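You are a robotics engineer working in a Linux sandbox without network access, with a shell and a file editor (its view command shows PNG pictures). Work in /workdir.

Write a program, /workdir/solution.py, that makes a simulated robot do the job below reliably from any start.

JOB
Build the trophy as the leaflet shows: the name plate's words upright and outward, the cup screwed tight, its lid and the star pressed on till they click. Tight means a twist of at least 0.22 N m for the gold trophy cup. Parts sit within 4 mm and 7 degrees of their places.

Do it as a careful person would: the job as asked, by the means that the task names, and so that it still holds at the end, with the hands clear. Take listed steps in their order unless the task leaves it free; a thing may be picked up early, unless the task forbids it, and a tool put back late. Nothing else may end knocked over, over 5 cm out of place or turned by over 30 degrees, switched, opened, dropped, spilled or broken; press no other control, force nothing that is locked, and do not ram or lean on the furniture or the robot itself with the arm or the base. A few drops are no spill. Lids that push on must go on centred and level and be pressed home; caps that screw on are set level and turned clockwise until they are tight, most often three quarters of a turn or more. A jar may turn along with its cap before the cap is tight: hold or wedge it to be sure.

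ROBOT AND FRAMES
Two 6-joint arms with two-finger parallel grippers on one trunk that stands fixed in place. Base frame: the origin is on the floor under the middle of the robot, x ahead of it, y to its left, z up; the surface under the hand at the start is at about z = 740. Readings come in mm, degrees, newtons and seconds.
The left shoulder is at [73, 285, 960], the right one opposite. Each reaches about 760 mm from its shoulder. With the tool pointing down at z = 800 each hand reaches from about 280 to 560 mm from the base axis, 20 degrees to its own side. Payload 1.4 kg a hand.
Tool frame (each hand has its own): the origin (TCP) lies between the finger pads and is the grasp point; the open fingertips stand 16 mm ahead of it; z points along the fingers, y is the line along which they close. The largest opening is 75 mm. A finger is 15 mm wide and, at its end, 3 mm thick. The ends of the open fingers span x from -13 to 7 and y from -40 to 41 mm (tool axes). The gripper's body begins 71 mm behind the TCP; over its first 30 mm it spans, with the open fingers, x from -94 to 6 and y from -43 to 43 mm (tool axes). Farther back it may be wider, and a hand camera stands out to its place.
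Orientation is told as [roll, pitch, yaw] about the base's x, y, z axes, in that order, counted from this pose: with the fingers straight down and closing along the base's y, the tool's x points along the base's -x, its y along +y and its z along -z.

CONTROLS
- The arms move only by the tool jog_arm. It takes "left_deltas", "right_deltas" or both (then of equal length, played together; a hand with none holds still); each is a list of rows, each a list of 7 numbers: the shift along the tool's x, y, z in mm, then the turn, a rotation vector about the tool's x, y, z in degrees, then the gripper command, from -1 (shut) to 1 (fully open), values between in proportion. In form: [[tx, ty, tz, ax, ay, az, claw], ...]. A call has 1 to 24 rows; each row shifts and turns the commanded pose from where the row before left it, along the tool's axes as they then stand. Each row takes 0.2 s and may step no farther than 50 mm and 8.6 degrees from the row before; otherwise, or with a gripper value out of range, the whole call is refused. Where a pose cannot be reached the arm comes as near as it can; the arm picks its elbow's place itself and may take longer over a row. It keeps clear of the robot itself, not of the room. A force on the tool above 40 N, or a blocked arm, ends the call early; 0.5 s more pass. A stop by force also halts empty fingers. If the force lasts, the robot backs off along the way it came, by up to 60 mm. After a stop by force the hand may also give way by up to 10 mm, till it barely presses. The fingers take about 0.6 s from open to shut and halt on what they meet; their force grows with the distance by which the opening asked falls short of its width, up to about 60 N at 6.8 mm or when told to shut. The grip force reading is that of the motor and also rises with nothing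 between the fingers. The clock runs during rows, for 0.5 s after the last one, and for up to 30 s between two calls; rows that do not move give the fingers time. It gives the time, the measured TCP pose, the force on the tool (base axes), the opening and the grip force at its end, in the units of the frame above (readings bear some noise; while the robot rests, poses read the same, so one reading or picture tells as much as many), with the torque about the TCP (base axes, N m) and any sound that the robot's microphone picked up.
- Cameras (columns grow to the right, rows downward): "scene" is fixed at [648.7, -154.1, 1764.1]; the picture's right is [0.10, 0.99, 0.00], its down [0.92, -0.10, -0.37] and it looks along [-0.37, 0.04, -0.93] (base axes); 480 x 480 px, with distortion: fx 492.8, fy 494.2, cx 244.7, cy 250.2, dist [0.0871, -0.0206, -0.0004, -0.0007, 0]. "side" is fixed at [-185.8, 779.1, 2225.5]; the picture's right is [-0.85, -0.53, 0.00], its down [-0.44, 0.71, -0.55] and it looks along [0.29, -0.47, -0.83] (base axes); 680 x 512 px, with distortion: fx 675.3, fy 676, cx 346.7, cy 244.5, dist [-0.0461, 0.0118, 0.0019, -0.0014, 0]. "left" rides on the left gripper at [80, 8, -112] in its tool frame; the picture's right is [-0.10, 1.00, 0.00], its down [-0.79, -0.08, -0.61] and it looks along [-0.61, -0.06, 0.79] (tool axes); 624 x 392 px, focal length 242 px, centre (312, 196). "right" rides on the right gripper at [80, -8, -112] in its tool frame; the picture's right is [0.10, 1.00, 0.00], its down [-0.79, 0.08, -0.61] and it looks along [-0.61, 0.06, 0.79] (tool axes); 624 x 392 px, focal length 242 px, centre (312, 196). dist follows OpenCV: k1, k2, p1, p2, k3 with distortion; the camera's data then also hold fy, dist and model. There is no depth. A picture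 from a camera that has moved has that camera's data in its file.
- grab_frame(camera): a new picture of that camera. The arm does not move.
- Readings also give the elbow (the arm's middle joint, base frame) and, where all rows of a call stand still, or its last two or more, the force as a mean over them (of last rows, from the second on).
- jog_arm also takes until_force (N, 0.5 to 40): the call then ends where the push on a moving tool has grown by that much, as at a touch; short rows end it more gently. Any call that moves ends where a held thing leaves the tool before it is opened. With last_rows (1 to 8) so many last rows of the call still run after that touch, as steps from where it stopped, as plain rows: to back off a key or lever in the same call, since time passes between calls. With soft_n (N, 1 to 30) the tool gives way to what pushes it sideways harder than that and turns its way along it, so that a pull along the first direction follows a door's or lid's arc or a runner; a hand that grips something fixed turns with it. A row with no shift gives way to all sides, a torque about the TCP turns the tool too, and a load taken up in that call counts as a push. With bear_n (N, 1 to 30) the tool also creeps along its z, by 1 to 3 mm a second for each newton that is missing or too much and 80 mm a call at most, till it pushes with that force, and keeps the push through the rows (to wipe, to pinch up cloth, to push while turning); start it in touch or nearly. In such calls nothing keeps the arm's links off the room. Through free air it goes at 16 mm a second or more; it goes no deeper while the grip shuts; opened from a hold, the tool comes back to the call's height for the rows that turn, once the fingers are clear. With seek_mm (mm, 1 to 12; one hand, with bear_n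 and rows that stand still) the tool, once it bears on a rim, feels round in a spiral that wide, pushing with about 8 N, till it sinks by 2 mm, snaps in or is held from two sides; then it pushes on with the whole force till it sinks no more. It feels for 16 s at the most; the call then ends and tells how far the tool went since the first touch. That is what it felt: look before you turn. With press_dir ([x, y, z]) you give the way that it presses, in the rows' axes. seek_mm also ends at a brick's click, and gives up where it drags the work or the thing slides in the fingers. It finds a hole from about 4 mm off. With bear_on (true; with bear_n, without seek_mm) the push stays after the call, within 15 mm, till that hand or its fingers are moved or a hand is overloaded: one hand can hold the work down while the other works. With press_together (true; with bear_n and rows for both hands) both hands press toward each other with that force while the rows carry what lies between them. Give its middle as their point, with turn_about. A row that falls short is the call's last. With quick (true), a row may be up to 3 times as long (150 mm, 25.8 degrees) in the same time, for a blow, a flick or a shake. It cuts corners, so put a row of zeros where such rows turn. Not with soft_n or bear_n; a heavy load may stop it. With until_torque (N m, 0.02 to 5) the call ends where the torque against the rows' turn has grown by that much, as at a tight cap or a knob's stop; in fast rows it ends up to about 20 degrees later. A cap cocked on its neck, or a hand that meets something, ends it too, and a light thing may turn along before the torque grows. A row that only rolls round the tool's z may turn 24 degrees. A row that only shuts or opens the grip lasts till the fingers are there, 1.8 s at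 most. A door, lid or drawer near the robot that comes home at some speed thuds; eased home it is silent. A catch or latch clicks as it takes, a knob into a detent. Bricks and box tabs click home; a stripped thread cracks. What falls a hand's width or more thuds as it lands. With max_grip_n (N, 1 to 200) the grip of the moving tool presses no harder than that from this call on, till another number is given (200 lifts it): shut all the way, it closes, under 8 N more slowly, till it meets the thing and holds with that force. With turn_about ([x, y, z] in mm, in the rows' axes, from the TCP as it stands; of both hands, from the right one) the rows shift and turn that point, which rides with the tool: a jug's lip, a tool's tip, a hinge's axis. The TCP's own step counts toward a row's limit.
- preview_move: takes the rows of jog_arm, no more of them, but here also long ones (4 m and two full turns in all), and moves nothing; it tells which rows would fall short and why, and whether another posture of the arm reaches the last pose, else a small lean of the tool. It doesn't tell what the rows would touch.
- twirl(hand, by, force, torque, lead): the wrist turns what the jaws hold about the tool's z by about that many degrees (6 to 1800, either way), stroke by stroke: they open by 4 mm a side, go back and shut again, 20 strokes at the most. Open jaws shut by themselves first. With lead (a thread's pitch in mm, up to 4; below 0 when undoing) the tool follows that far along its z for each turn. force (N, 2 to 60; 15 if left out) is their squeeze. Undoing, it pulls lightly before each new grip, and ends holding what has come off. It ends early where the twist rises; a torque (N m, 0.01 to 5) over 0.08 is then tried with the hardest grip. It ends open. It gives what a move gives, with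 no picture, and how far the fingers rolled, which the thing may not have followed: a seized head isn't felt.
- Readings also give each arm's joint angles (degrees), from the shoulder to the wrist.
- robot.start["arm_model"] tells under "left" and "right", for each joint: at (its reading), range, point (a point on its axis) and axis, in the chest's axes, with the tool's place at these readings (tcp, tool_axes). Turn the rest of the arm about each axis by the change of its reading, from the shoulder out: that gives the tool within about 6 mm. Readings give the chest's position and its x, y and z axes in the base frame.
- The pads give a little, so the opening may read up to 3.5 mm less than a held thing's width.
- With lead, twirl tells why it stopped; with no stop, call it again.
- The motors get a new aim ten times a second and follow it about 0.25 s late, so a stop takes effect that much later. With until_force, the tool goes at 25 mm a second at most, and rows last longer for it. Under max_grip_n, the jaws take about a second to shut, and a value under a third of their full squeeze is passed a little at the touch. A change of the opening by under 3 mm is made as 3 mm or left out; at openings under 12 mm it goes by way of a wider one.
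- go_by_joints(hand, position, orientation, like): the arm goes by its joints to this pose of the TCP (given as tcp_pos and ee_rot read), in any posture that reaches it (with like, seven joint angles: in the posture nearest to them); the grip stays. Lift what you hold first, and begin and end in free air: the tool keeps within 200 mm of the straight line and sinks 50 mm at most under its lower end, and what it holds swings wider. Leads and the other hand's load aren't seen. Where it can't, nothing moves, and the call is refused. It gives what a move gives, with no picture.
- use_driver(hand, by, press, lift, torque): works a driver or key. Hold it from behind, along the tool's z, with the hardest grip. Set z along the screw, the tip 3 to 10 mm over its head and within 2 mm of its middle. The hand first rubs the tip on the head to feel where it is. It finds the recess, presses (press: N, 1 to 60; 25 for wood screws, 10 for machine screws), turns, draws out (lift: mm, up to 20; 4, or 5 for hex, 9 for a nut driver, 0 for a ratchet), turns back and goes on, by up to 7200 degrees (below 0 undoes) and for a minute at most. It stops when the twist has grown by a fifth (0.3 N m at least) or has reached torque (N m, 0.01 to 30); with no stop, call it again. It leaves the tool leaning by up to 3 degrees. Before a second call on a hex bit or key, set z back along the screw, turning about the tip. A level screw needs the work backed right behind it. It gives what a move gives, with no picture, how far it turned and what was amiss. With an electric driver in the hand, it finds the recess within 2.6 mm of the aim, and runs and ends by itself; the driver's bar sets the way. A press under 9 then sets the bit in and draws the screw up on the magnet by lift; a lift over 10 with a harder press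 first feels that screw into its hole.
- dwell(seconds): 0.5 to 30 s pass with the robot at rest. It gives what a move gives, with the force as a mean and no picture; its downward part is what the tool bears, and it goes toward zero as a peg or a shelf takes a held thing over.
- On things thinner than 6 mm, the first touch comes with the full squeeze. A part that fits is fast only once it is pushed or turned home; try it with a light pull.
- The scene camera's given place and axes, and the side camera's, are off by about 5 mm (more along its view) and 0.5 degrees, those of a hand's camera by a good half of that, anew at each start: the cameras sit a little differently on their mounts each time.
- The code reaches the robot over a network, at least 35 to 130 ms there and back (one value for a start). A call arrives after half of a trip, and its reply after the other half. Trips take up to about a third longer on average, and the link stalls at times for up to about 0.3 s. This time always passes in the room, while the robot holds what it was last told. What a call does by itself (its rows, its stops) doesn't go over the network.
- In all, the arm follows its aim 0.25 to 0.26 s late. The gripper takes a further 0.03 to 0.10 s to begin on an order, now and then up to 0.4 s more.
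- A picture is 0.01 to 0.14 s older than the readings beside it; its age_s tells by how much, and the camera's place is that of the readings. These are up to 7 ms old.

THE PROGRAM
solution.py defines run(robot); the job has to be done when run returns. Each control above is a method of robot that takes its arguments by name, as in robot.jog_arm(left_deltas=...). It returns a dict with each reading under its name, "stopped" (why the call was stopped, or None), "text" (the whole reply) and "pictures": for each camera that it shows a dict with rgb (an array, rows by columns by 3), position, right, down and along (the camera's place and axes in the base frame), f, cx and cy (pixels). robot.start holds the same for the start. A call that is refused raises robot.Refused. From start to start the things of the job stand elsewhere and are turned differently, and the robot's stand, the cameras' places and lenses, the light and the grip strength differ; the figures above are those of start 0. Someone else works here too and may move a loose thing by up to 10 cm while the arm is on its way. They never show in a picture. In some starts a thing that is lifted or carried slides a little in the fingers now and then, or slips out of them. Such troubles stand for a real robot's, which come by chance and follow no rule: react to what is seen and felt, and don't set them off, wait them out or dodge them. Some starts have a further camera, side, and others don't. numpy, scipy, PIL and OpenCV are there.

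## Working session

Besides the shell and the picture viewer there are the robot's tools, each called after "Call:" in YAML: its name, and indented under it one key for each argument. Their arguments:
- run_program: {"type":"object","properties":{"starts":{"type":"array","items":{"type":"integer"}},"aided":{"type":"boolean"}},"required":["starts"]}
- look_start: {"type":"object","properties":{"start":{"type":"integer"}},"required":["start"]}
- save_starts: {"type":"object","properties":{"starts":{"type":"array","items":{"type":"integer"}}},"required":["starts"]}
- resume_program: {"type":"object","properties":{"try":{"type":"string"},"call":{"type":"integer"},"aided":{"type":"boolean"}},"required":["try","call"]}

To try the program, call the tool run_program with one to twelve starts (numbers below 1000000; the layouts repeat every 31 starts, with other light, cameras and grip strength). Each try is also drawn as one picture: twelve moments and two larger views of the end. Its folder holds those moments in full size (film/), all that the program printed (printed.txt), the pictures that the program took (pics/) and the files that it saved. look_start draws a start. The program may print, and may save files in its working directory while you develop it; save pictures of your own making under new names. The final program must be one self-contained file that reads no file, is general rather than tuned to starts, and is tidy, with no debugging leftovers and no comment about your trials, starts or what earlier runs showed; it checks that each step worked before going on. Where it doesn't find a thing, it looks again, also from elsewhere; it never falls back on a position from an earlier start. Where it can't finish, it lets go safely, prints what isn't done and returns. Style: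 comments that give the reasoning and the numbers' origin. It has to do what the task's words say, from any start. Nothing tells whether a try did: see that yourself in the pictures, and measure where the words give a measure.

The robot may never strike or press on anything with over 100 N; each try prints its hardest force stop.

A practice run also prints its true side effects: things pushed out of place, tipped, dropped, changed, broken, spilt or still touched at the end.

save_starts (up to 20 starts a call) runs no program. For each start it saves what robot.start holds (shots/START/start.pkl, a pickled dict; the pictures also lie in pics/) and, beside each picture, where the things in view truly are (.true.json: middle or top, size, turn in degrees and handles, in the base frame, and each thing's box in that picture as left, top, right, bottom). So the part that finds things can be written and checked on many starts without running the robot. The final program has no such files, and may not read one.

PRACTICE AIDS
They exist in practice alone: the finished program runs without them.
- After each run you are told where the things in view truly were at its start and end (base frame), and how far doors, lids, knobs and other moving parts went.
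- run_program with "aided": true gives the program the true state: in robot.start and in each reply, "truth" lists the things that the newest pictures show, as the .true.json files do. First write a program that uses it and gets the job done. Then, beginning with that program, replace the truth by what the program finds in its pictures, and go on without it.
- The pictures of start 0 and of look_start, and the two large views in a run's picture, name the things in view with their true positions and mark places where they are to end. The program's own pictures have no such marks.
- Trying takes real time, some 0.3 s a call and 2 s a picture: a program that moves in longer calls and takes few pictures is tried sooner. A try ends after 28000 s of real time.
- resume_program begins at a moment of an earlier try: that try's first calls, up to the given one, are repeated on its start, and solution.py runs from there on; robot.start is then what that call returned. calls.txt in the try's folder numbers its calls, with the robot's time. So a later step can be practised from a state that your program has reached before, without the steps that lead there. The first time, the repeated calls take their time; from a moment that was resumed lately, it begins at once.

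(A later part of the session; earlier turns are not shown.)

```bash
cd /workdir; wc -l src/*; cat src/a_geo.py src/b_shapes.py src/c_parts.py
```

```text
  143 src/a_geo.py
  161 src/b_shapes.py
   65 src/c_parts.py
  190 src/d_view.py
  215 src/e_find.py
  195 src/f_arm.py
  136 src/g_room.py
  162 src/h_bench.py
  143 src/i_hands.py
  286 src/j_job.py
 1696 total
import copy
import itertools
from collections import namedtuple
from functools import cached_property

import cv2
import numpy as np
from scipy.optimize import linear_sum_assignment
from scipy.spatial.transform import Rotation

# ---------------------------------------------------------------------------------------------
# Geometry. Poses are 4 x 4 matrices; lengths are in mm, angles in degrees.
# ---------------------------------------------------------------------------------------------

TABLE = 740.0                                   # height of the work top, from the job sheet
X, Y, Z = np.eye(3)
DOWN = np.diag([-1.0, 1.0, -1.0, 1.0])          # the tool's axes at roll = pitch = yaw = 0
norm = np.linalg.norm


def shift(*offset):
    """A translation, given as three numbers or as a vector; an array of vectors gives an array of poses."""
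    offset = np.asarray(offset[0] if len(offset) == 1 else offset, float)
    T = np.tile(np.eye(4), (*offset.shape[:-1], 1, 1))
    T[..., :3, 3] = offset
    return T


def turn(axis, degrees):
    """A rotation about a unit axis; an array of angles gives an array of poses."""
    a = np.radians(degrees)[..., None, None]
    K = np.zeros((4, 4))
    K[:3, :3] = np.cross(np.eye(3), axis)
    return np.eye(4) + np.sin(a) * K + (1 - np.cos(a)) * (K @ K)


def twist(vector):
    """The rotation with this rotation vector."""
    T = np.eye(4)
    T[:3, :3] = Rotation.from_rotvec(vector, degrees=True).as_matrix()
    return T


def rotvec(T):
    return Rotation.from_matrix(T[..., :3, :3]).as_rotvec(degrees=True)


def inverse(T):
    return np.linalg.inv(T)


def place(T):
    return T[..., :3, 3]


def carry(T, points):
    return np.asarray(points, float) @ T[:3, :3].T + place(T)


def about(point, T):
    """The rotation T, made about the given point."""
    return shift(point) @ T @ shift(-np.asarray(point))


def at(point, T):
    """The orientation of T, put at the given point."""
    T = T.copy()
    T[:3, 3] = point
    return T


def between(A, B, part):
    """The pose that part of the way from A to B."""
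    return at(place(A) + part * (place(B) - place(A)), twist(part * rotvec(B @ inverse(A))) @ A)


def heading(vector):
    return np.degrees(np.arctan2(vector[1], vector[0]))


def angle(u, v):
    return np.degrees(np.arctan2(norm(np.cross(u, v)), np.dot(u, v)))


def aligning(u, v):
    """The least rotation that brings direction u onto direction v."""
    axis = np.cross(u, v)
    return twist(axis / max(norm(axis), 1e-12) * angle(u, v))


def wrap(degrees, period=360):
    return (degrees + period / 2) % period - period / 2


# ---------------------------------------------------------------------------------------------
# The arms' kinematics in closed form. Link lengths and joint ranges are those of
# robot.start["arm_model"], less its third joint, which is locked; the elbow is kept 8 degrees
# short of straight. side is 1 (left) or -1.
# ---------------------------------------------------------------------------------------------

RANGES = np.array([[-148, 173], [-88, 118], [22, 175], [-88, 88], [2, 178], [-118, 118]], float)
UPPER_ARM, FOREARM, WRIST_DROP = 264.0, np.array([245.0, 0, 60]), 74.0
WRIST_TO_TCP = np.array([-44.0, 0, -166.3])


def shoulder(side):
    return np.array([60.0, 300.0 * side, 960.0])


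def chain(side, q):
    """Tool pose, joint places and joint axes for joint angles q (any leading shape)."""
    q = np.moveaxis(np.asarray(q, float), -1, 0)
    links = [(shoulder(side), -side * Z, q[0]), (20 * X, Y, q[1]), (UPPER_ARM * Z, Y, q[2] - 90),
             (FOREARM, Y, q[3] - 90), (-WRIST_DROP * Z, side * X, q[4] - 90), (0 * Z, side * Z, q[5])]
    T, places, axes = np.eye(4), [], []
    for offset, axis, degrees in links:
        T = T @ shift(offset) @ turn(axis, degrees)
        places.append(place(T))
        axes.append(T[..., :3, :3] @ axis)
    return T @ shift(WRIST_TO_TCP) @ DOWN, np.stack(places, -2), np.stack(axes, -2)


def solve_joints(side, T):
    """Elbow-up joint angles for tool poses T (any leading shape); NaN where it is too far."""
    flange = T @ DOWN @ shift(-WRIST_TO_TCP)
    x, y, z = np.moveaxis(place(flange) - shoulder(side), -1, 0)
    azimuth = np.degrees(np.arctan2(y, x))
    M = turn(Z, -azimuth) @ flange
    pitch = np.arctan2(M[..., 0, 2], M[..., 2, 2])
    swing = np.degrees(np.arcsin(np.clip(-M[..., 1, 2], -1, 1)))
    roll = np.degrees(np.arctan2(M[..., 1, 0], M[..., 1, 1]))
    out, up = np.hypot(x, y) - 20 + WRIST_DROP * np.sin(pitch), z + WRIST_DROP * np.cos(pitch)
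    span, a, b = np.hypot(out, up), UPPER_ARM, norm(FOREARM)
    with np.errstate(invalid='ignore'):
        lean = np.degrees(np.arctan2(out, up) - np.arccos((a * a + span ** 2 - b * b) / (2 * a * span)))
        bend = np.degrees(np.arccos((span ** 2 - a * a - b * b) / (2 * a * b))) + heading(FOREARM[::2])
    return np.stack([-side * azimuth, lean, bend, np.degrees(pitch) - lean - bend + 180,
                     90 + side * swing, side * roll], -1)


def leeway(q):
    """Degrees left to the nearest joint limit; very negative where there is no solution."""
    return np.nan_to_num(np.minimum(q - RANGES[:, 0], RANGES[:, 1] - q).min(-1), nan=-999)


# ---------------------------------------------------------------------------------------------
# Shapes. Each piece tells what lies inside it, which edges it offers to an eye (points,
# tangents, weights) and which point sets make up its outline.
# ---------------------------------------------------------------------------------------------

GREEN, GREY, GOLD, RED, BLUE = range(5)         # colour classes; GOLD takes in wood, GREY black and white
SKIN = 0.15                                     # an edge must not be hidden by its own surface


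def circle(radius, z, count):
    a = np.linspace(0, 2 * np.pi, count, endpoint=False)
    return np.c_[radius * np.cos(a), radius * np.sin(a), np.full(count, z)]


def segment(a, b, step, weight):
    count = int(norm(b - a) / step + 0.5)
    u = (np.arange(count)[:, None] + 0.5) / max(count, 1)
    return np.c_[a + u * (b - a), np.tile(np.r_[b - a, weight], (count, 1))]


class Lathe:
    """A turned piece: outer and bore are (radius, z) profiles, rings its crisp circular edges.

    Polished flanks mirror the table, so that their outline is faint; flank is its weight.
    """

    def __init__(self, colour, outer, bore=(), rings=(), flank=1.0):
        self.colour, self.rings, self.flank = colour, rings, flank
        self.outer, self.bore = np.array(outer, float), np.array(bore, float).reshape(-1, 2)
        self.patches = [np.vstack([circle(*a, 20), circle(*b, 20)]) for a, b in zip(outer, outer[1:])]

    def inside(self, P):
        r, z = np.hypot(P[..., 0], P[..., 1]), P[..., 2]
        solid = r < np.interp(z, self.outer[:, 1], self.outer[:, 0]) - SKIN
        if len(self.bore):
            solid &= r > np.interp(z, self.bore[:, 1], self.bore[:, 0], -1, -1) + SKIN
        return solid & (z > self.outer[0, 1] + SKIN) & (z < self.outer[-1, 1] - SKIN)

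    def edges(self, eye, step):
        found = []
        for radius, z in self.rings:
            P = circle(radius, z, int(max(10, 2 * np.pi * radius / step)))
            found.append(np.c_[P, -P[:, 1], P[:, 0], 0 * P[:, 0], np.ones(len(P))])
        # The outline of the flanks: ring points where the surface turns away from the eye.
        reach, bearing = max(norm(eye[:2]), 1e-6), heading(eye)
        slopes = np.arctan2(*np.diff(self.outer, axis=0).T)

        def grazing(radius, z, slope):
            cosine = (radius + np.tan(slope) * (eye[2] - z)) / reach
            return np.degrees(np.arccos(np.clip(cosine, -1, 1)))

        for a, b, slope in zip(self.outer, self.outer[1:], slopes):
            half = grazing(*a, slope)
            for sign in (-1, 1) if 0 < half < 180 else ():
                ends = carry(turn(Z, bearing + sign * half), [[a[0], 0, a[1]], [b[0], 0, b[1]]])
                found.append(segment(*ends, step, self.flank))
        for (radius, z), below, above in zip(self.outer, np.r_[np.pi / 2, slopes], np.r_[slopes, -np.pi / 2]):
            if below > above and (radius, z) not in self.rings:
                P = circle(radius, z, int(max(10, 2 * np.pi * radius / step)))
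                off = abs(wrap(heading(P.T) - bearing))
                P = P[(off > grazing(radius, z, below)) & (off < grazing(radius, z, above))]
                found.append(np.c_[P, -P[:, 1], P[:, 0], 0 * P[:, 0], np.full(len(P), self.flank)])
        return np.vstack(found)


class Prism:
    """A polygon drawn out from z = low to z = high."""

    def __init__(self, colour, polygon, low, high, weight=1.0):
        self.colour, self.weight, self.low, self.high = colour, weight, low, high
        self.polygon = np.array(polygon, float)
        self.sides = list(zip(self.polygon, np.roll(self.polygon, -1, 0)))
        middle = self.polygon.mean(0)
        self.patches = [np.array([[*p, z] for p in (a, b, middle) for z in (low, high)]) for a, b in self.sides]

    def inside(self, P):
        middle = self.polygon.mean(0)
        x, y = (P[..., k] + SKIN * np.sign(P[..., k] - middle[k]) for k in (0, 1))
        solid = np.zeros(x.shape, bool)
        for a, b in self.sides:
            if a[1] != b[1]:
                solid ^= ((a[1] > y) != (b[1] > y)) & (x < a[0] + (y - a[1]) * (b[0] - a[0]) / (b[1] - a[1]))
        return solid & (P[..., 2] > self.low + SKIN) & (P[..., 2] < self.high - SKIN)

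    def edges(self, eye, step):
        lines = [(np.r_[a, z], np.r_[b, z]) for a, b in self.sides for z in (self.low, self.high)]
        lines += [(np.r_[a, self.low], np.r_[a, self.high]) for a in self.polygon]
        return np.vstack([segment(a, b, step, self.weight) for a, b in lines])


def box(colour, xs, ys, zs, weight=1.0):
    return Prism(colour, [(xs[i], ys[j]) for i, j in ((0, 0), (1, 0), (1, 1), (0, 1))], *zs, weight)


class Finger:
    """A finger that lies on the +y side of its pad's plane; rows are (z, least x, most x, thickness)."""

    colour = GREY

    def __init__(self, rows, grown=0.0):
        self.rows = np.array(rows, float) + grown * np.array([0, -1, 1, 1])
        self.rows[-1, 0] += grown
        corners = [[(x, y, z) for x in (x0, x1) for y in (0, thick)] for z, x0, x1, thick in self.rows]
        self.corners = np.array(corners)
        self.patches = [np.vstack(pair) for pair in zip(self.corners, self.corners[1:])]

    def inside(self, P):
        x0, x1, thick = (np.interp(P[..., 2], self.rows[:, 0], self.rows[:, k], np.nan, np.nan) for k in (1, 2, 3))
        return (P[..., 0] > x0 + SKIN) & (P[..., 0] < x1 - SKIN) & (P[..., 1] > SKIN) & (P[..., 1] < thick - SKIN)

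    def edges(self, eye, step):
        """The outline that the hand's own camera sees: the pad's far edge, the back's near edge, the tip."""
        line = np.vstack([self.corners[:, 0], self.corners[::-1, 3]])
        return np.vstack([segment(a, b, step, 1.0) for a, b in zip(line, line[1:])])


class Model:
    """Pieces, each with its pose in the model's frame."""

    # Distances along a line of sight at which it is tested for cover: fine near the edge itself.
    SIGHT = np.r_[np.arange(0.6, 6, 0.6), np.arange(6, 30, 1.5), np.arange(30, 200, 3)]

    def __init__(self, *pieces):
        self.pieces = [p if isinstance(p, tuple) else (p, np.eye(4)) for p in pieces]

    def __add__(self, other):
        return Model(*self.pieces, *other.pieces)

    def moved(self, T):
        return Model(*[(piece, T @ P) for piece, P in self.pieces])

    @cached_property
    def points(self):
        return np.vstack([carry(T, np.vstack(piece.patches)) for piece, T in self.pieces])

    @cached_property
    def middle(self):
        return (self.points.min(0) + self.points.max(0)) / 2

    def hides(self, points, eye):
        ways = (eye - points) / norm(eye - points, axis=1, keepdims=True)
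        hidden = np.zeros(len(points), bool)
        for piece, T in self.pieces:
            corners = np.vstack(piece.patches)
            samples = carry(inverse(T), points)[:, None] + (ways @ T[:3, :3])[:, None] * self.SIGHT[:, None]
            near = ((samples > corners.min(0) - 1) & (samples < corners.max(0) + 1)).all(2)
            hidden[np.nonzero(near)[0][piece.inside(samples[near])]] = True
        return hidden

    def edges(self, eye, step):
        """Rows of point, tangent and weight for the edges that the eye sees."""
        found = []
        for piece, T in self.pieces:
            E = piece.edges(carry(inverse(T), eye), step)
            found.append(np.c_[carry(T, E[:, :3]), E[:, 3:6] @ T[:3, :3].T, E[:, 6]])
        E = np.vstack(found)
        E = E[E[:, 6] > 0]
        E[:, 3:6] /= norm(E[:, 3:6], axis=1, keepdims=True)
        return E[~self.hides(E[:, :3], eye)]


# ---------------------------------------------------------------------------------------------
# The kit and the gripper, as measured in close-up pictures. A part's origin is the middle of
# its underside, with z up as it stands in the finished trophy.
# ---------------------------------------------------------------------------------------------

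BORE = 3.15                                     # radius of the holes that go over the 6 mm rod
ROD_TIP = 169.0                                 # above the table
THREAD = 4.5                                    # the cup's way down its thread: turns, and mm
PLATE_IN_STAND = shift(-25, 0, 4)
STAR_MIDDLE = 30.0                              # above the peg's end


def through(height):
    return [(BORE, 0), (BORE, height)]


def star_outline(tip, notch):
    return [carry(turn(Z, 36 * k), [0, notch if k % 2 else tip, 0])[:2] for k in range(10)]


MODELS = {
    'base': Model(box(GREY, (-44.7, 44.7), (-44.7, 44.7), (1.5, 30)),
                  Lathe(GREY, [(3, 30), (3, ROD_TIP)], flank=0.5),
                  box(GOLD, (-35.5, 35.5), (-50, -45), (3, 5), 0.4),
                  box(GOLD, (-35.5, -28), (-50, -45), (5, 23), 0.4),
                  box(GOLD, (28, 35.5), (-50, -45), (5, 23), 0.4)),
    'plate': Model(box(GREY, (-31, 31), (-1, 1), (0, 38))),
    'stand': Model(box(GOLD, (-75, 75), (-20, 20), (0, 14)), box(GREY, (49, 55), (-3, 3), (14, 14.2))),
    'drum': Model(Lathe(GREY, [(27.85, 0), (27.85, 18)], through(18), [(27.85, 18), (BORE, 18)])),
    'dish': Model(Lathe(GOLD, [(26, 0), (26.8, 2), (26.8, 6), (24.6, 12)], through(2.3) + [(21.8, 2.31), (21.8, 12)],
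                        [(24.6, 12), (21.8, 12), (21.8, 2.31), (BORE, 2.3)], 0.3)),
    'column': Model(Lathe(BLUE, [(19.55, 0), (19.55, 70)], [(16.8, 0), (16.8, 70)], [(19.55, 70), (16.8, 70)])),
    'top': Model(Lathe(GREY, [(16.5, 0), (16.5, 6), (23.85, 6.01), (23.85, 13.5), (18, 16)], through(16),
                       [(23.85, 13.5), (BORE, 16)], 0.5)),
    'stem': Model(Lathe(GOLD, [(16, 0), (16, 3.7), (9, 9), (9, 24), (12, 28)], through(28),
                        [(16, 3.7), (12, 28), (BORE, 28)], 0.5)),
    'cup': Model(Lathe(GOLD, [(14.2, 0), (14.2, 2.5), (7, 8), (7, 14), (19.7, 22), (24, 30), (26.5, 42), (27.6, 58)],
                       [(19.5, 32.5), (24.1, 58)], [(14.2, 2.5), (27.6, 58), (24.1, 58), (19.5, 32.5)], 0.3)),
    'lid': Model(Lathe(GOLD, [(23, 0), (23, 6), (28, 6.01), (28, 8.8), (7.9, 18.5), (7.9, 30)], [(3.2, 20), (3.2, 30)],
                       [(28, 8.8), (7.9, 18.5), (7.9, 30), (3.2, 30)], 0.5)),
    'star': Model((Prism(RED, star_outline(19, 9.3), -3, 3), shift(0, 0, STAR_MIDDLE) @ turn(X, 90)),
                  Lathe(GOLD, [(2.5, 0), (2.5, 8), (7, 8.01), (7, 11), (3.4, 11.01), (3.4, 21)], (),
                        [(7, 8.01), (7, 11)], 0.7)),
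}
MODELS['rack'] = MODELS['stand'] + MODELS['plate'].moved(PLATE_IN_STAND)
# Lying down, the star rests on its collar and its top point, which tips it by 5.5 degrees.
STAR_LYING = shift(0, STAR_MIDDLE, 7.9) @ turn(X, 95.5)


def resting(name):
    """A part's pose as it is laid out on the table."""
    return STAR_LYING if name == 'star' else np.eye(4)


FINGER = [(-55.7, -51.9, 10.6, 21.4), (-13.6, -25.9, 8.4, 6.5), (3.9, -14.5, 7.8, 3.9), (15.6, -3.4, 7.7, 1.6)]
PALM = Model(box(GREY, (-94, 13), (-62, 62), (-100, -55), 0))
MOUNTS = {1: shift(80, 7.85, -111.1) @ twist([-28.43, -31.37, 91.75]),      # hand cameras in the tool frame
          -1: shift(80, -7.85, -112.2) @ twist([-30.56, -27.71, 81.08])}


def fingers(opening, grown=0.0):
    finger, pad = Finger(FINGER, grown), shift(0, opening / 2 - grown / 2, 0)
    return Model((finger, pad), (finger, np.diag([1.0, -1, 1, 1]) @ pad))
```

```bash
cd /workdir; cat src/d_view.py src/e_find.py
```

```text
# ---------------------------------------------------------------------------------------------
# Pictures: colour classes, and the fit of a model's edges.
# ---------------------------------------------------------------------------------------------

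UNSEEN = 5                                      # class of the pixels that the hand itself covers


def camera_pose(picture):
    axes = np.c_[picture['right'], picture['down'], picture['along']]
    return shift(picture['position']) @ twist(Rotation.from_matrix(axes).as_rotvec(degrees=True))


class View:
    """A picture without distortion, and the pose that its camera is taken to have."""

    def __init__(self, picture, table_hue=None):
        self.f, self.centre = picture['f'], np.array([picture['cx'], picture['cy']]) - 0.5
        self.pose, self.cover, self.reading = camera_pose(picture), Model(), None
        rgb = picture['rgb']
        if 'dist' in picture:
            ideal = np.array([[self.f, 0, self.centre[0]], [0, self.f, self.centre[1]], [0, 0, 1]])
            lens = ideal.copy()
            lens[1, 1] = picture['fy']
            rgb = cv2.undistort(rgb, lens, np.array(picture['dist']), None, ideal)
        self.rgb, self.size = rgb.astype(np.float32), np.array(rgb.shape[1::-1])
        # Log ratios of the channels are the same in light and shade. Counted from the table's own
        # ratios, they don't depend on a camera's colour cast either.
        log = np.log(cv2.GaussianBlur(self.rgb, (0, 0), 0.7) + 8)
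        hue = log[..., 1:2] - log[..., ::2]
        if table_hue is None:
            table_hue = np.median(hue[(hue[..., 0] > 0) & (hue.sum(2) > 0.27) & (log.mean(2) > 4)], axis=0)
        self.table_hue = table_hue
        over_red, over_blue = np.moveaxis(hue - table_hue, 2, 0)
        self.labels = np.select(
            [(abs(over_red) < 0.075) & (abs(over_blue) < 0.13) & (log.mean(2) > 3.6),
             (over_red < -0.65) & (over_blue < -0.5 * over_red - 0.3),
             (over_blue < -0.5) & (over_red > 0.1),
             over_blue - 0.7 * over_red > 0.26],
            [GREEN, RED, BLUE, GOLD], GREY).astype(np.uint8)
        # Edges are looked for in brightness and, with more weight, in hue: shadows have none.
        log = np.log(self.rgb + 20)
        self.tones = np.dstack([log.mean(2), 2 * (log[..., 1] - log[..., 0]), 1.2 * (log[..., 1] - log[..., 2])])

    def posed(self, pose):
        """The same picture, in a frame in which its camera has that pose."""
        view = copy.copy(self)
        view.pose, view.cover = pose, self.cover.moved(pose @ inverse(self.pose))
        return view

    def pixels(self, points):
        P = carry(inverse(self.pose), points)
        return P[..., :2] / np.maximum(P[..., 2:], 1e-3) * self.f + self.centre

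    def shows(self, pixels, border=3):
        return ((pixels > border) & (pixels < self.size - 1 - border)).all(-1)

    def rays(self, pixels):
        flat = (np.asarray(pixels) - self.centre) / self.f
        ways = np.concatenate([flat, np.ones_like(flat[..., :1])], -1) @ self.pose[:3, :3].T
        return ways / norm(ways, axis=-1, keepdims=True)

    def on_level(self, pixels, z):
        ways = self.rays(pixels)
        return place(self.pose) + ways * (z - self.pose[2, 3]) / np.minimum(ways[..., 2:], -1e-3)

    def paint(self, model, canvas, corner=(0, 0), colour=None):
        """Draws the model's pieces, the farthest first, in their colour classes."""
        patches = [(piece.colour, carry(T, P)) for piece, T in model.pieces for P in piece.patches]
        for own, P in sorted(patches, key=lambda patch: -norm(patch[1].mean(0) - place(self.pose))):
            outline = cv2.convexHull(np.clip((self.pixels(P) - corner) * 8, -3e4, 3e4).astype(np.int32))
            cv2.fillConvexPoly(canvas, outline, int(own if colour is None else colour), shift=3)
        return canvas

    def blobs(self, colours):
        """Middle (pixels), area and long axis of each patch of these colour classes."""
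        mask = cv2.morphologyEx(np.isin(self.labels, colours).astype(np.uint8), cv2.MORPH_OPEN, np.ones((3, 3)))
        found = []
        for outline in cv2.findContours(mask, cv2.RETR_CCOMP, cv2.CHAIN_APPROX_NONE)[0]:
            m = cv2.moments(outline)
            if m['m00'] > 15 and cv2.contourArea(outline, oriented=True) < 0:
                slope = 0.5 * np.arctan2(2 * m['mu11'], m['mu20'] - m['mu02'])
                found.append((np.array([m['m10'], m['m01']]) / m['m00'], m['m00'] + len(outline) / 2,
                              np.array([np.cos(slope), np.sin(slope)])))
        return found

    def likeness(self, model):
        """0 to 1: the overlap of the model's colours with the picture's, close around the model."""
        uv = self.pixels(model.points)
        low, high = np.maximum(uv.min(0) - 6, 0).astype(int), np.minimum(uv.max(0) + 7, self.size).astype(int)
        if (high - low < 8).any():
            return 0.0
        seen = self.labels[low[1]:high[1], low[0]:high[0]]
        drawn = self.paint(model, np.zeros(seen.shape, np.uint8), low)
        near = (cv2.dilate(drawn, np.ones((9, 9))) > 0) & (seen != UNSEEN)
        pairs = [(drawn > 0, seen > 0)] + [(drawn == c, seen == c) for c in {p.colour for p, _ in model.pieces}]
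        if (near & (drawn > 0)).sum() < 40:
            return 0.0
        return np.mean([((a & b & near).sum() + 5) / (((a | b) & near).sum() + 5) for a, b in pairs])

    def contour(self, model, T, cover):
        """The edges of the model at pose T that show in this picture, about 2.5 pixels apart."""
        eye = carry(inverse(T), place(self.pose))
        E = model.edges(eye, 2.5 * norm(eye - model.middle) / self.f)
        E = E[self.shows(self.pixels(carry(T, E[:, :3])))]
        return E[~cover.hides(carry(T, E[:, :3]), place(self.pose))]

    def normals(self, E, T):
        points = carry(T, E[:, :3])
        uv = self.pixels(points)
        along = self.pixels(points + 0.2 * E[:, 3:6] @ T[:3, :3].T) - uv
        return points, uv, along[:, ::-1] * [-1, 1] / (norm(along, axis=1, keepdims=True) + 1e-9)

    def profiles(self, image, uv, normals, steps):
        """The image across each edge point, as a mean over three pixels along the edge."""
        grid = uv[:, None] + normals[:, None] * steps[:, None]
        along = normals[:, None, ::-1] * [-1, 1]
        return np.mean([cv2.remap(image, (grid + k * along).astype(np.float32), None, cv2.INTER_CUBIC,
                                  borderMode=cv2.BORDER_REPLICATE) for k in (-1, 0, 1)], axis=0)

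    def nearest_edges(self, uv, normals, reach):
        """Offset of the likeliest edge along each normal, and its strength from 0 to 1."""
        steps = np.arange(-reach - 2, reach + 2.01, 0.5)
        slope, plain = (norm(P[:, 2:] - P[:, :-2], axis=2) for P in
                        (self.profiles(image, uv, normals, steps) for image in (self.tones, self.rgb)))
        steps, rows = steps[1:-1], np.arange(len(uv))
        peak = (slope[:, 2:-2] >= slope[:, 1:-3]) & (slope[:, 2:-2] > slope[:, 3:-1])
        merit = peak * np.minimum(slope, 0.2 + 0.2 * slope)[:, 2:-2] * np.exp(-(steps[2:-2] / reach) ** 2)
        k = merit.argmax(1) + 2
        strength = np.clip((slope[rows, k] - 0.03) / 0.1, 0, 1) * peak[rows, k - 2]
        # The logarithm shifts an edge to its dark side, so its exact place is taken from plain values.
        k += np.argmax([plain[rows, k + d] for d in (-1, 0, 1)], axis=0) - 1
        a, b, c = (plain[rows, k + d] for d in (-1, 0, 1))
        return steps[k] + np.clip(0.25 * (a - c) / np.minimum(a - 2 * b + c, -1e-6), -0.25, 0.25), strength

    def best_shift(self, uv, normals, weights, reach):
        """The shift in whole pixels that lays the most edge points on edges of their own direction."""
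        low = np.floor(uv.min(0)) - reach - 3
        size = (np.ceil(uv.max(0)) + reach + 4 - low).astype(int)
        tones = cv2.warpAffine(self.tones, np.c_[np.eye(2), -low], tuple(size), borderMode=cv2.BORDER_REPLICATE)
        gy, gx = np.gradient(cv2.GaussianBlur(tones, (0, 0), 0.8), axis=(0, 1))
        xx, xy, yy = (gx * gx).sum(2), (gx * gy).sum(2), (gy * gy).sum(2)
        shifts = np.mgrid[-reach:reach + 1, -reach:reach + 1].reshape(2, -1).T
        u, v = np.moveaxis(np.round(uv - low).astype(int) + shifts[:, None], 2, 0)
        nx, ny = normals.T
        across = np.maximum(nx * nx * xx[v, u] + 2 * nx * ny * xy[v, u] + ny * ny * yy[v, u], 0)
        response = np.sqrt(across) - np.sqrt(np.maximum(xx[v, u] + yy[v, u] - across, 0))
        merit = np.tanh(np.maximum(response, 0) / 0.08) @ weights
        return shifts[np.argmax(merit * (1 - 0.15 * (norm(shifts, axis=1) / reach) ** 2))]

    def fit(self, model, guess, spread, reach=0, cover=None):
        """Fits the model's edges to the picture's.

        spread: how far the guess may be off, as three shifts of the model's middle and three
        turns about it. reach: pixels to search for the whole model first. Returns a Fit.
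        """
        cover = self.cover if cover is None else self.cover + cover
        prior = np.diag(1 / np.square(np.asarray(spread, float)))
        pivot, T, state = carry(guess, model.middle), guess, np.zeros(6)
        for band in ([0] if reach else []) + [4, 3, 2, 2, 1.5, 1.5]:
            if band in (0, 4, 2):
                E = self.contour(model, T, cover)
                if len(E) < 12:
                    return Fit(guess, 0.0, np.zeros((6, 6)))
            points, uv, normals = self.normals(E, T)
            if band:
                offsets, strength = self.nearest_edges(uv, normals, band)
            else:
                offsets, strength = normals @ self.best_shift(uv, normals, E[:, 6], reach), 1.0
            P = carry(inverse(self.pose), points)
            slope = np.c_[normals, -(normals * P[:, :2]).sum(1) / P[:, 2]] * self.f / P[:, 2:] @ self.pose[:3, :3].T
            J = np.c_[slope, np.radians(np.cross(points - pivot - state[:3], slope))]
            step = np.zeros(6)
            for _ in range(4):
                # Neighbouring points share their errors, so each counts as if it were off by a pixel.
                weights = E[:, 6] * strength / (1 + ((offsets - J @ step) / (band / 3 or 99)) ** 2)
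                information = J.T @ (J * weights[:, None])
                step = np.linalg.solve(information + prior, J.T @ (weights * offsets) - prior @ state)
            state += step
            T = shift(state[:3]) @ about(pivot, twist(state[3:])) @ guess
        support = np.average(strength * np.exp(-((offsets - J @ step) / 0.9) ** 2), weights=E[:, 6])
        return Fit(T, support, information)


class Fit:
    """A fitted pose, the share of edges that bear it out, and the fit's information matrix."""

    def __init__(self, pose, support, information):
        self.pose, self.support, self.information = pose, support, information


# ---------------------------------------------------------------------------------------------
# Finding things on the table, and measuring the arms' errors by them.
# ---------------------------------------------------------------------------------------------

KIT = ('base', 'rack', 'drum', 'dish', 'column', 'top', 'stem', 'cup', 'lid', 'star')
ROUND = KIT[2:-1]
STANDING = (10, 10, 10, 0.02, 0.02, 0.02)       # spreads for View.fit: a round part on the table
TURNED = (10, 10, 10, 0.02, 0.02, 10)           # the same for a thing whose heading shows
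SYMMETRY = {'base': 4, 'rack': 2, 'stand': 2, 'star': 5}      # headings with nearly the same outline


def merit(view, model, fit):
    """0 to 1: how well edges and colours together bear a fit out."""
    return np.sqrt(fit.support * view.likeness(model.moved(fit.pose)))


def sightings(view, name, near=None, within=None):
    """Tries the thing on every patch of its colour. Returns (merit, pose) pairs, the best first."""
    model = MODELS[name]
    rest = resting(name)
    body = Model(model.pieces[0]).moved(rest)
    colour, folds = body.pieces[0][0].colour, SYMMETRY.get(name, 0)
    found = []
    for middle, area, long_axis in view.blobs([colour]):
        spot = view.on_level(middle, TABLE + body.middle[2]) - body.middle * Z
        if norm(spot - place(view.pose)) > 1600 or (near is not None and norm((spot - near)[:2]) > within):
            continue
        yaws = np.arange(0, 360 / folds, 12) if folds else [0]
        if folds == 2:
            yaws = [heading(np.subtract(*view.on_level([middle + long_axis, middle], TABLE)))]
        guesses = [shift(spot) @ turn(Z, yaw) for yaw in yaws]
        outline = cv2.convexHull(view.pixels(carry(guesses[0], body.points)).astype(np.float32))
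        if not 0.3 < area / max(cv2.contourArea(outline), 1) < 1.8:
            continue
        guess = max(guesses, key=lambda T: view.likeness(body.moved(T)))
        if view.likeness(body.moved(guess)) < 0.35:
            continue
        spread = TURNED if folds else STANDING
        fit = view.fit(body if folds else model, guess, spread, 7)
        if folds:
            poses = [fit.pose @ turn(Z, 360 * k / folds) @ rest for k in range(folds)]
            fits = [view.fit(model, T, spread) for T in poses]
            fit = max(fits, key=lambda f: merit(view, model, f))
        found.append((merit(view, model, fit), on_table(view, model, fit.pose, rest)))
    return sorted(found, key=lambda pair: -pair[0])


def on_table(view, model, T, rest):
    """Slides a fitted pose along the line of sight till the thing rests on the table."""
    way = carry(T, model.middle) - place(view.pose)
    return shift(way * (TABLE + rest[2, 3] - T[2, 3]) / way[2]) @ T


def identify(views, names):
    """The pose of each thing of the kit, by vote over the pictures. No two share a spot."""
    spots, votes = [], []
    for view, name in itertools.product(views, names):
        for score, T in sightings(view, name):
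            middle = carry(T, MODELS[name].middle)[:2]
            k = next((k for k, spot in enumerate(spots) if norm(spot - middle) < 25), len(spots))
            if score > 0.5:
                spots += [middle] * (k == len(spots))
                votes.append((name, k, score ** 4, T))
    tally = np.zeros((len(names), len(spots)))
    for name, k, weight, _ in votes:
        tally[names.index(name), k] += weight
    poses = {}
    for row, k in zip(*linear_sum_assignment(-tally)):
        own = [(weight, T) for name, spot, weight, T in votes if (name, spot) == (names[row], k)]
        if tally[row, k] > 0.4:
            poses[names[row]] = max((T for _, T in own), key=lambda T: sum(
                weight * np.exp(-norm(place(T) - place(U)) / 5 - norm(rotvec(T @ inverse(U))) / 10) for weight, U in own))
    return poses


class Rig:
    """Where an arm's tool and camera truly are, given the joint angles that it reads.

    The errors are six joint offsets, a shift of the shoulder, a shift of the tool and a turn of
    the camera. Their spreads follow the job sheet: 2 to 6 degrees, mostly in the wrist.
    """

    SPREAD = np.r_[1.5, 1.5, 1.5, 5, 3, 3, [15] * 3, [0.5] * 3, [0.3] * 3]
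    SAG = np.array([0, 0.4, 0.3, 0.9, 2.4, 0]) / 300    # degrees per mm of the hand's lever, measured

    def __init__(self, side):
        self.side, self.mount, self.errors = side, MOUNTS[side], np.zeros(len(self.SPREAD))

    def sag(self, q):
        tool, places, axes = chain(self.side, q)
        weight_at = place(tool @ shift(-44, 0, -90))
        return self.SAG * (np.cross(axes, weight_at[..., None, :] - places) @ -Z)

    def tool(self, q, errors=None):
        e = self.errors if errors is None else errors
        return shift(e[6:9]) @ chain(self.side, q + e[:6] + self.sag(q))[0] @ shift(e[9:12])

    def joints(self, T):
        e = self.errors
        q = solve_joints(self.side, shift(-e[6:9]) @ T @ shift(-e[9:12])) - e[:6]
        return q - self.sag(q - self.sag(q))

    def camera(self, q, errors=None):
        e = self.errors if errors is None else errors
        return self.tool(q, e) @ twist(e[12:]) @ self.mount

    def measure_mount(self, views):
        """The open fingers show where the camera sits (about 3 mm and 0.3 degrees off its drawing)."""
        fits = [view.posed(MOUNTS[self.side]).fit(fingers(75), np.eye(4), [3] * 3 + [0.3] * 3, 14, PALM)
                for view in views]
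        poses = np.array([fit.pose for fit in fits])
        self.mount = inverse(shift(np.median(place(poses), 0)) @ twist(np.median(rotvec(poses), 0))) @ MOUNTS[self.side]


def adjust(rigs, marks, spread, pictures, tolerance):
    """One robust step of bundle adjustment on the rigs' errors and the marks' places.

    marks: (present places, expected places); spread: of the expected ones, per axis.
    pictures: (rig, joint angles, [(mark's index, its place in the camera frame, covariance)]).
    Each picture is also allowed its own 1 mm and 0.15 degrees, for sag and play in the joints.
    """
    places, expected = marks
    n = len(Rig.SPREAD)
    state = np.concatenate([rig.errors for rig in rigs] + [(places - expected).ravel()])
    H = np.diag(1 / np.concatenate([Rig.SPREAD] * len(rigs) + [spread] * len(places)) ** 2.0)
    g = -H @ state
    for rig, q, seen in pictures:
        if not seen:
            continue
        index, points, covariances = (np.array(column) for column in zip(*seen))
        C, first = rig.camera(q), n * rigs.index(rig)
        world = carry(C, points)
        misfit = world - places[index]
        J = np.zeros((len(seen), 3, len(state)))
        for k, nudge in enumerate(np.eye(n) * 0.01):
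            J[:, :, first + k] = (carry(rig.camera(q, rig.errors + nudge), points) - world) / 0.01
        play = np.vstack([np.c_[np.eye(3), np.radians(0.15) * np.cross(np.eye(3), p - place(C))] for p in world])
        S = play @ play.T
        for k, covariance in enumerate(C[:3, :3] @ covariances @ C[:3, :3].T):
            rows = slice(3 * k, 3 * k + 3)
            J[k, :, n * len(rigs) + 3 * index[k]:][:, :3] = -np.eye(3)
            distance = misfit[k] @ np.linalg.solve(covariance + tolerance ** 2 * np.eye(3), misfit[k])
            S[rows, rows] += covariance * (1 + distance) ** 2
        J = J.reshape(-1, len(state))
        weighted = np.linalg.solve(S, J).T
        H, g = H + weighted @ J, g - weighted @ misfit.ravel()
    step = np.linalg.solve(H, g)
    for k, rig in enumerate(rigs):
        rig.errors = rig.errors + step[n * k:n * k + n]
    places += step[n * len(rigs):].reshape(-1, 3)


def small_blobs(view):
    """Middles (pixels) of the patches that have the size of a part, from the stem to the base."""
    found = []
    for middle, area, _ in view.blobs([GREY, GOLD, RED, BLUE]):
        distance = norm(view.on_level(middle, TABLE) - place(view.pose))
        if 300 < area * (distance / view.f) ** 2 < 20000 and distance < 1600:
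            found.append(middle)
    return np.reshape(found, (-1, 2))


def align_roughly(rig, views, marks):
    """Brings a hand's pictures into line with the marks that the fixed camera has found."""
    pairs = [(view, small_blobs(view)) for view in views]
    pairs = [(view, view.posed(np.eye(4)).rays(blobs)) for view, blobs in pairs if len(blobs)]
    wrists = np.mgrid[-10:10.1:2, -8:8.1:2, -8:8.1:2].reshape(3, -1).T
    score = np.zeros(len(wrists))
    for view, rays in pairs:
        C = inverse(rig.camera(view.reading + np.c_[0 * wrists, wrists]))
        ways = marks @ C[:, :3, :3].transpose(0, 2, 1) + place(C)[:, None]
        cosines = (ways / norm(ways, axis=2, keepdims=True) @ rays.T).max(1)
        score += np.exp((cosines - 1) / np.radians(2.5) ** 2).sum(1)
    rig.errors[3:6] += wrists[score.argmax()]
    places = marks.copy()
    for tolerance in (20, 20, 15, 10, 7, 5, 5):
        pictures = []
        for view, rays in pairs:
            ways = carry(inverse(rig.camera(view.reading)), places)
            nearest = (ways / norm(ways, axis=1, keepdims=True) @ rays.T).argmax(0)
            pictures.append((rig, view.reading, [(k, ray * norm(ways[k]), 16 * np.eye(3) + 1e5 * np.outer(ray, ray))
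                                                 for k, ray in zip(nearest, rays)]))
        adjust([rig], (places, marks), [6, 6, 10], pictures, tolerance)


def calibrate(surveys, poses):
    """Refines the rigs and the things' poses by the edges in all pictures; surveys: {rig: views}."""
    names = list(poses)
    expected = np.array([carry(poses[name], MODELS[name].middle) for name in names])
    places = expected.copy()
    for reach in (8, 3):
        pictures, turns = [], {name: [0.0] for name in names}
        for rig, views in surveys.items():
            for view in views:
                view, seen = view.posed(rig.camera(view.reading)), []
                for k, name in enumerate(names):
                    model, R = MODELS[name], view.pose[:3, :3]
                    others = sum((MODELS[other].moved(poses[other]) for other in names if other != name and
                                  norm(place(poses[other]) - places[k]) < 150), Model())
                    fit = view.fit(model, poses[name], TURNED if name in SYMMETRY else STANDING, reach, others)
                    if merit(view, model, fit) > 0.55:
                        point = carry(inverse(view.pose) @ fit.pose, model.middle)
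                        # Blur may make a small thing look a few percent larger or smaller: nearer or farther.
                        covariance = R.T @ np.linalg.inv(fit.information[:3, :3] + 1e-4 * np.eye(3)) @ R
                        seen.append((k, point, covariance + 0.04 ** 2 * np.outer(point, point) + 0.1 * np.eye(3)))
                        turns[name].append(rotvec(fit.pose @ inverse(poses[name]))[2])
                pictures.append((rig, view.reading, seen))
        for tolerance in (6, 3, 2, 2):
            adjust(list(surveys), (places, expected), [50, 50, 0.3], pictures, tolerance)
        for k, name in enumerate(names):
            T = turn(Z, np.median(turns[name])) @ poses[name]
            poses[name] = shift((places[k] - carry(T, MODELS[name].middle)) * [1, 1, 0]) @ T
    return pictures
```

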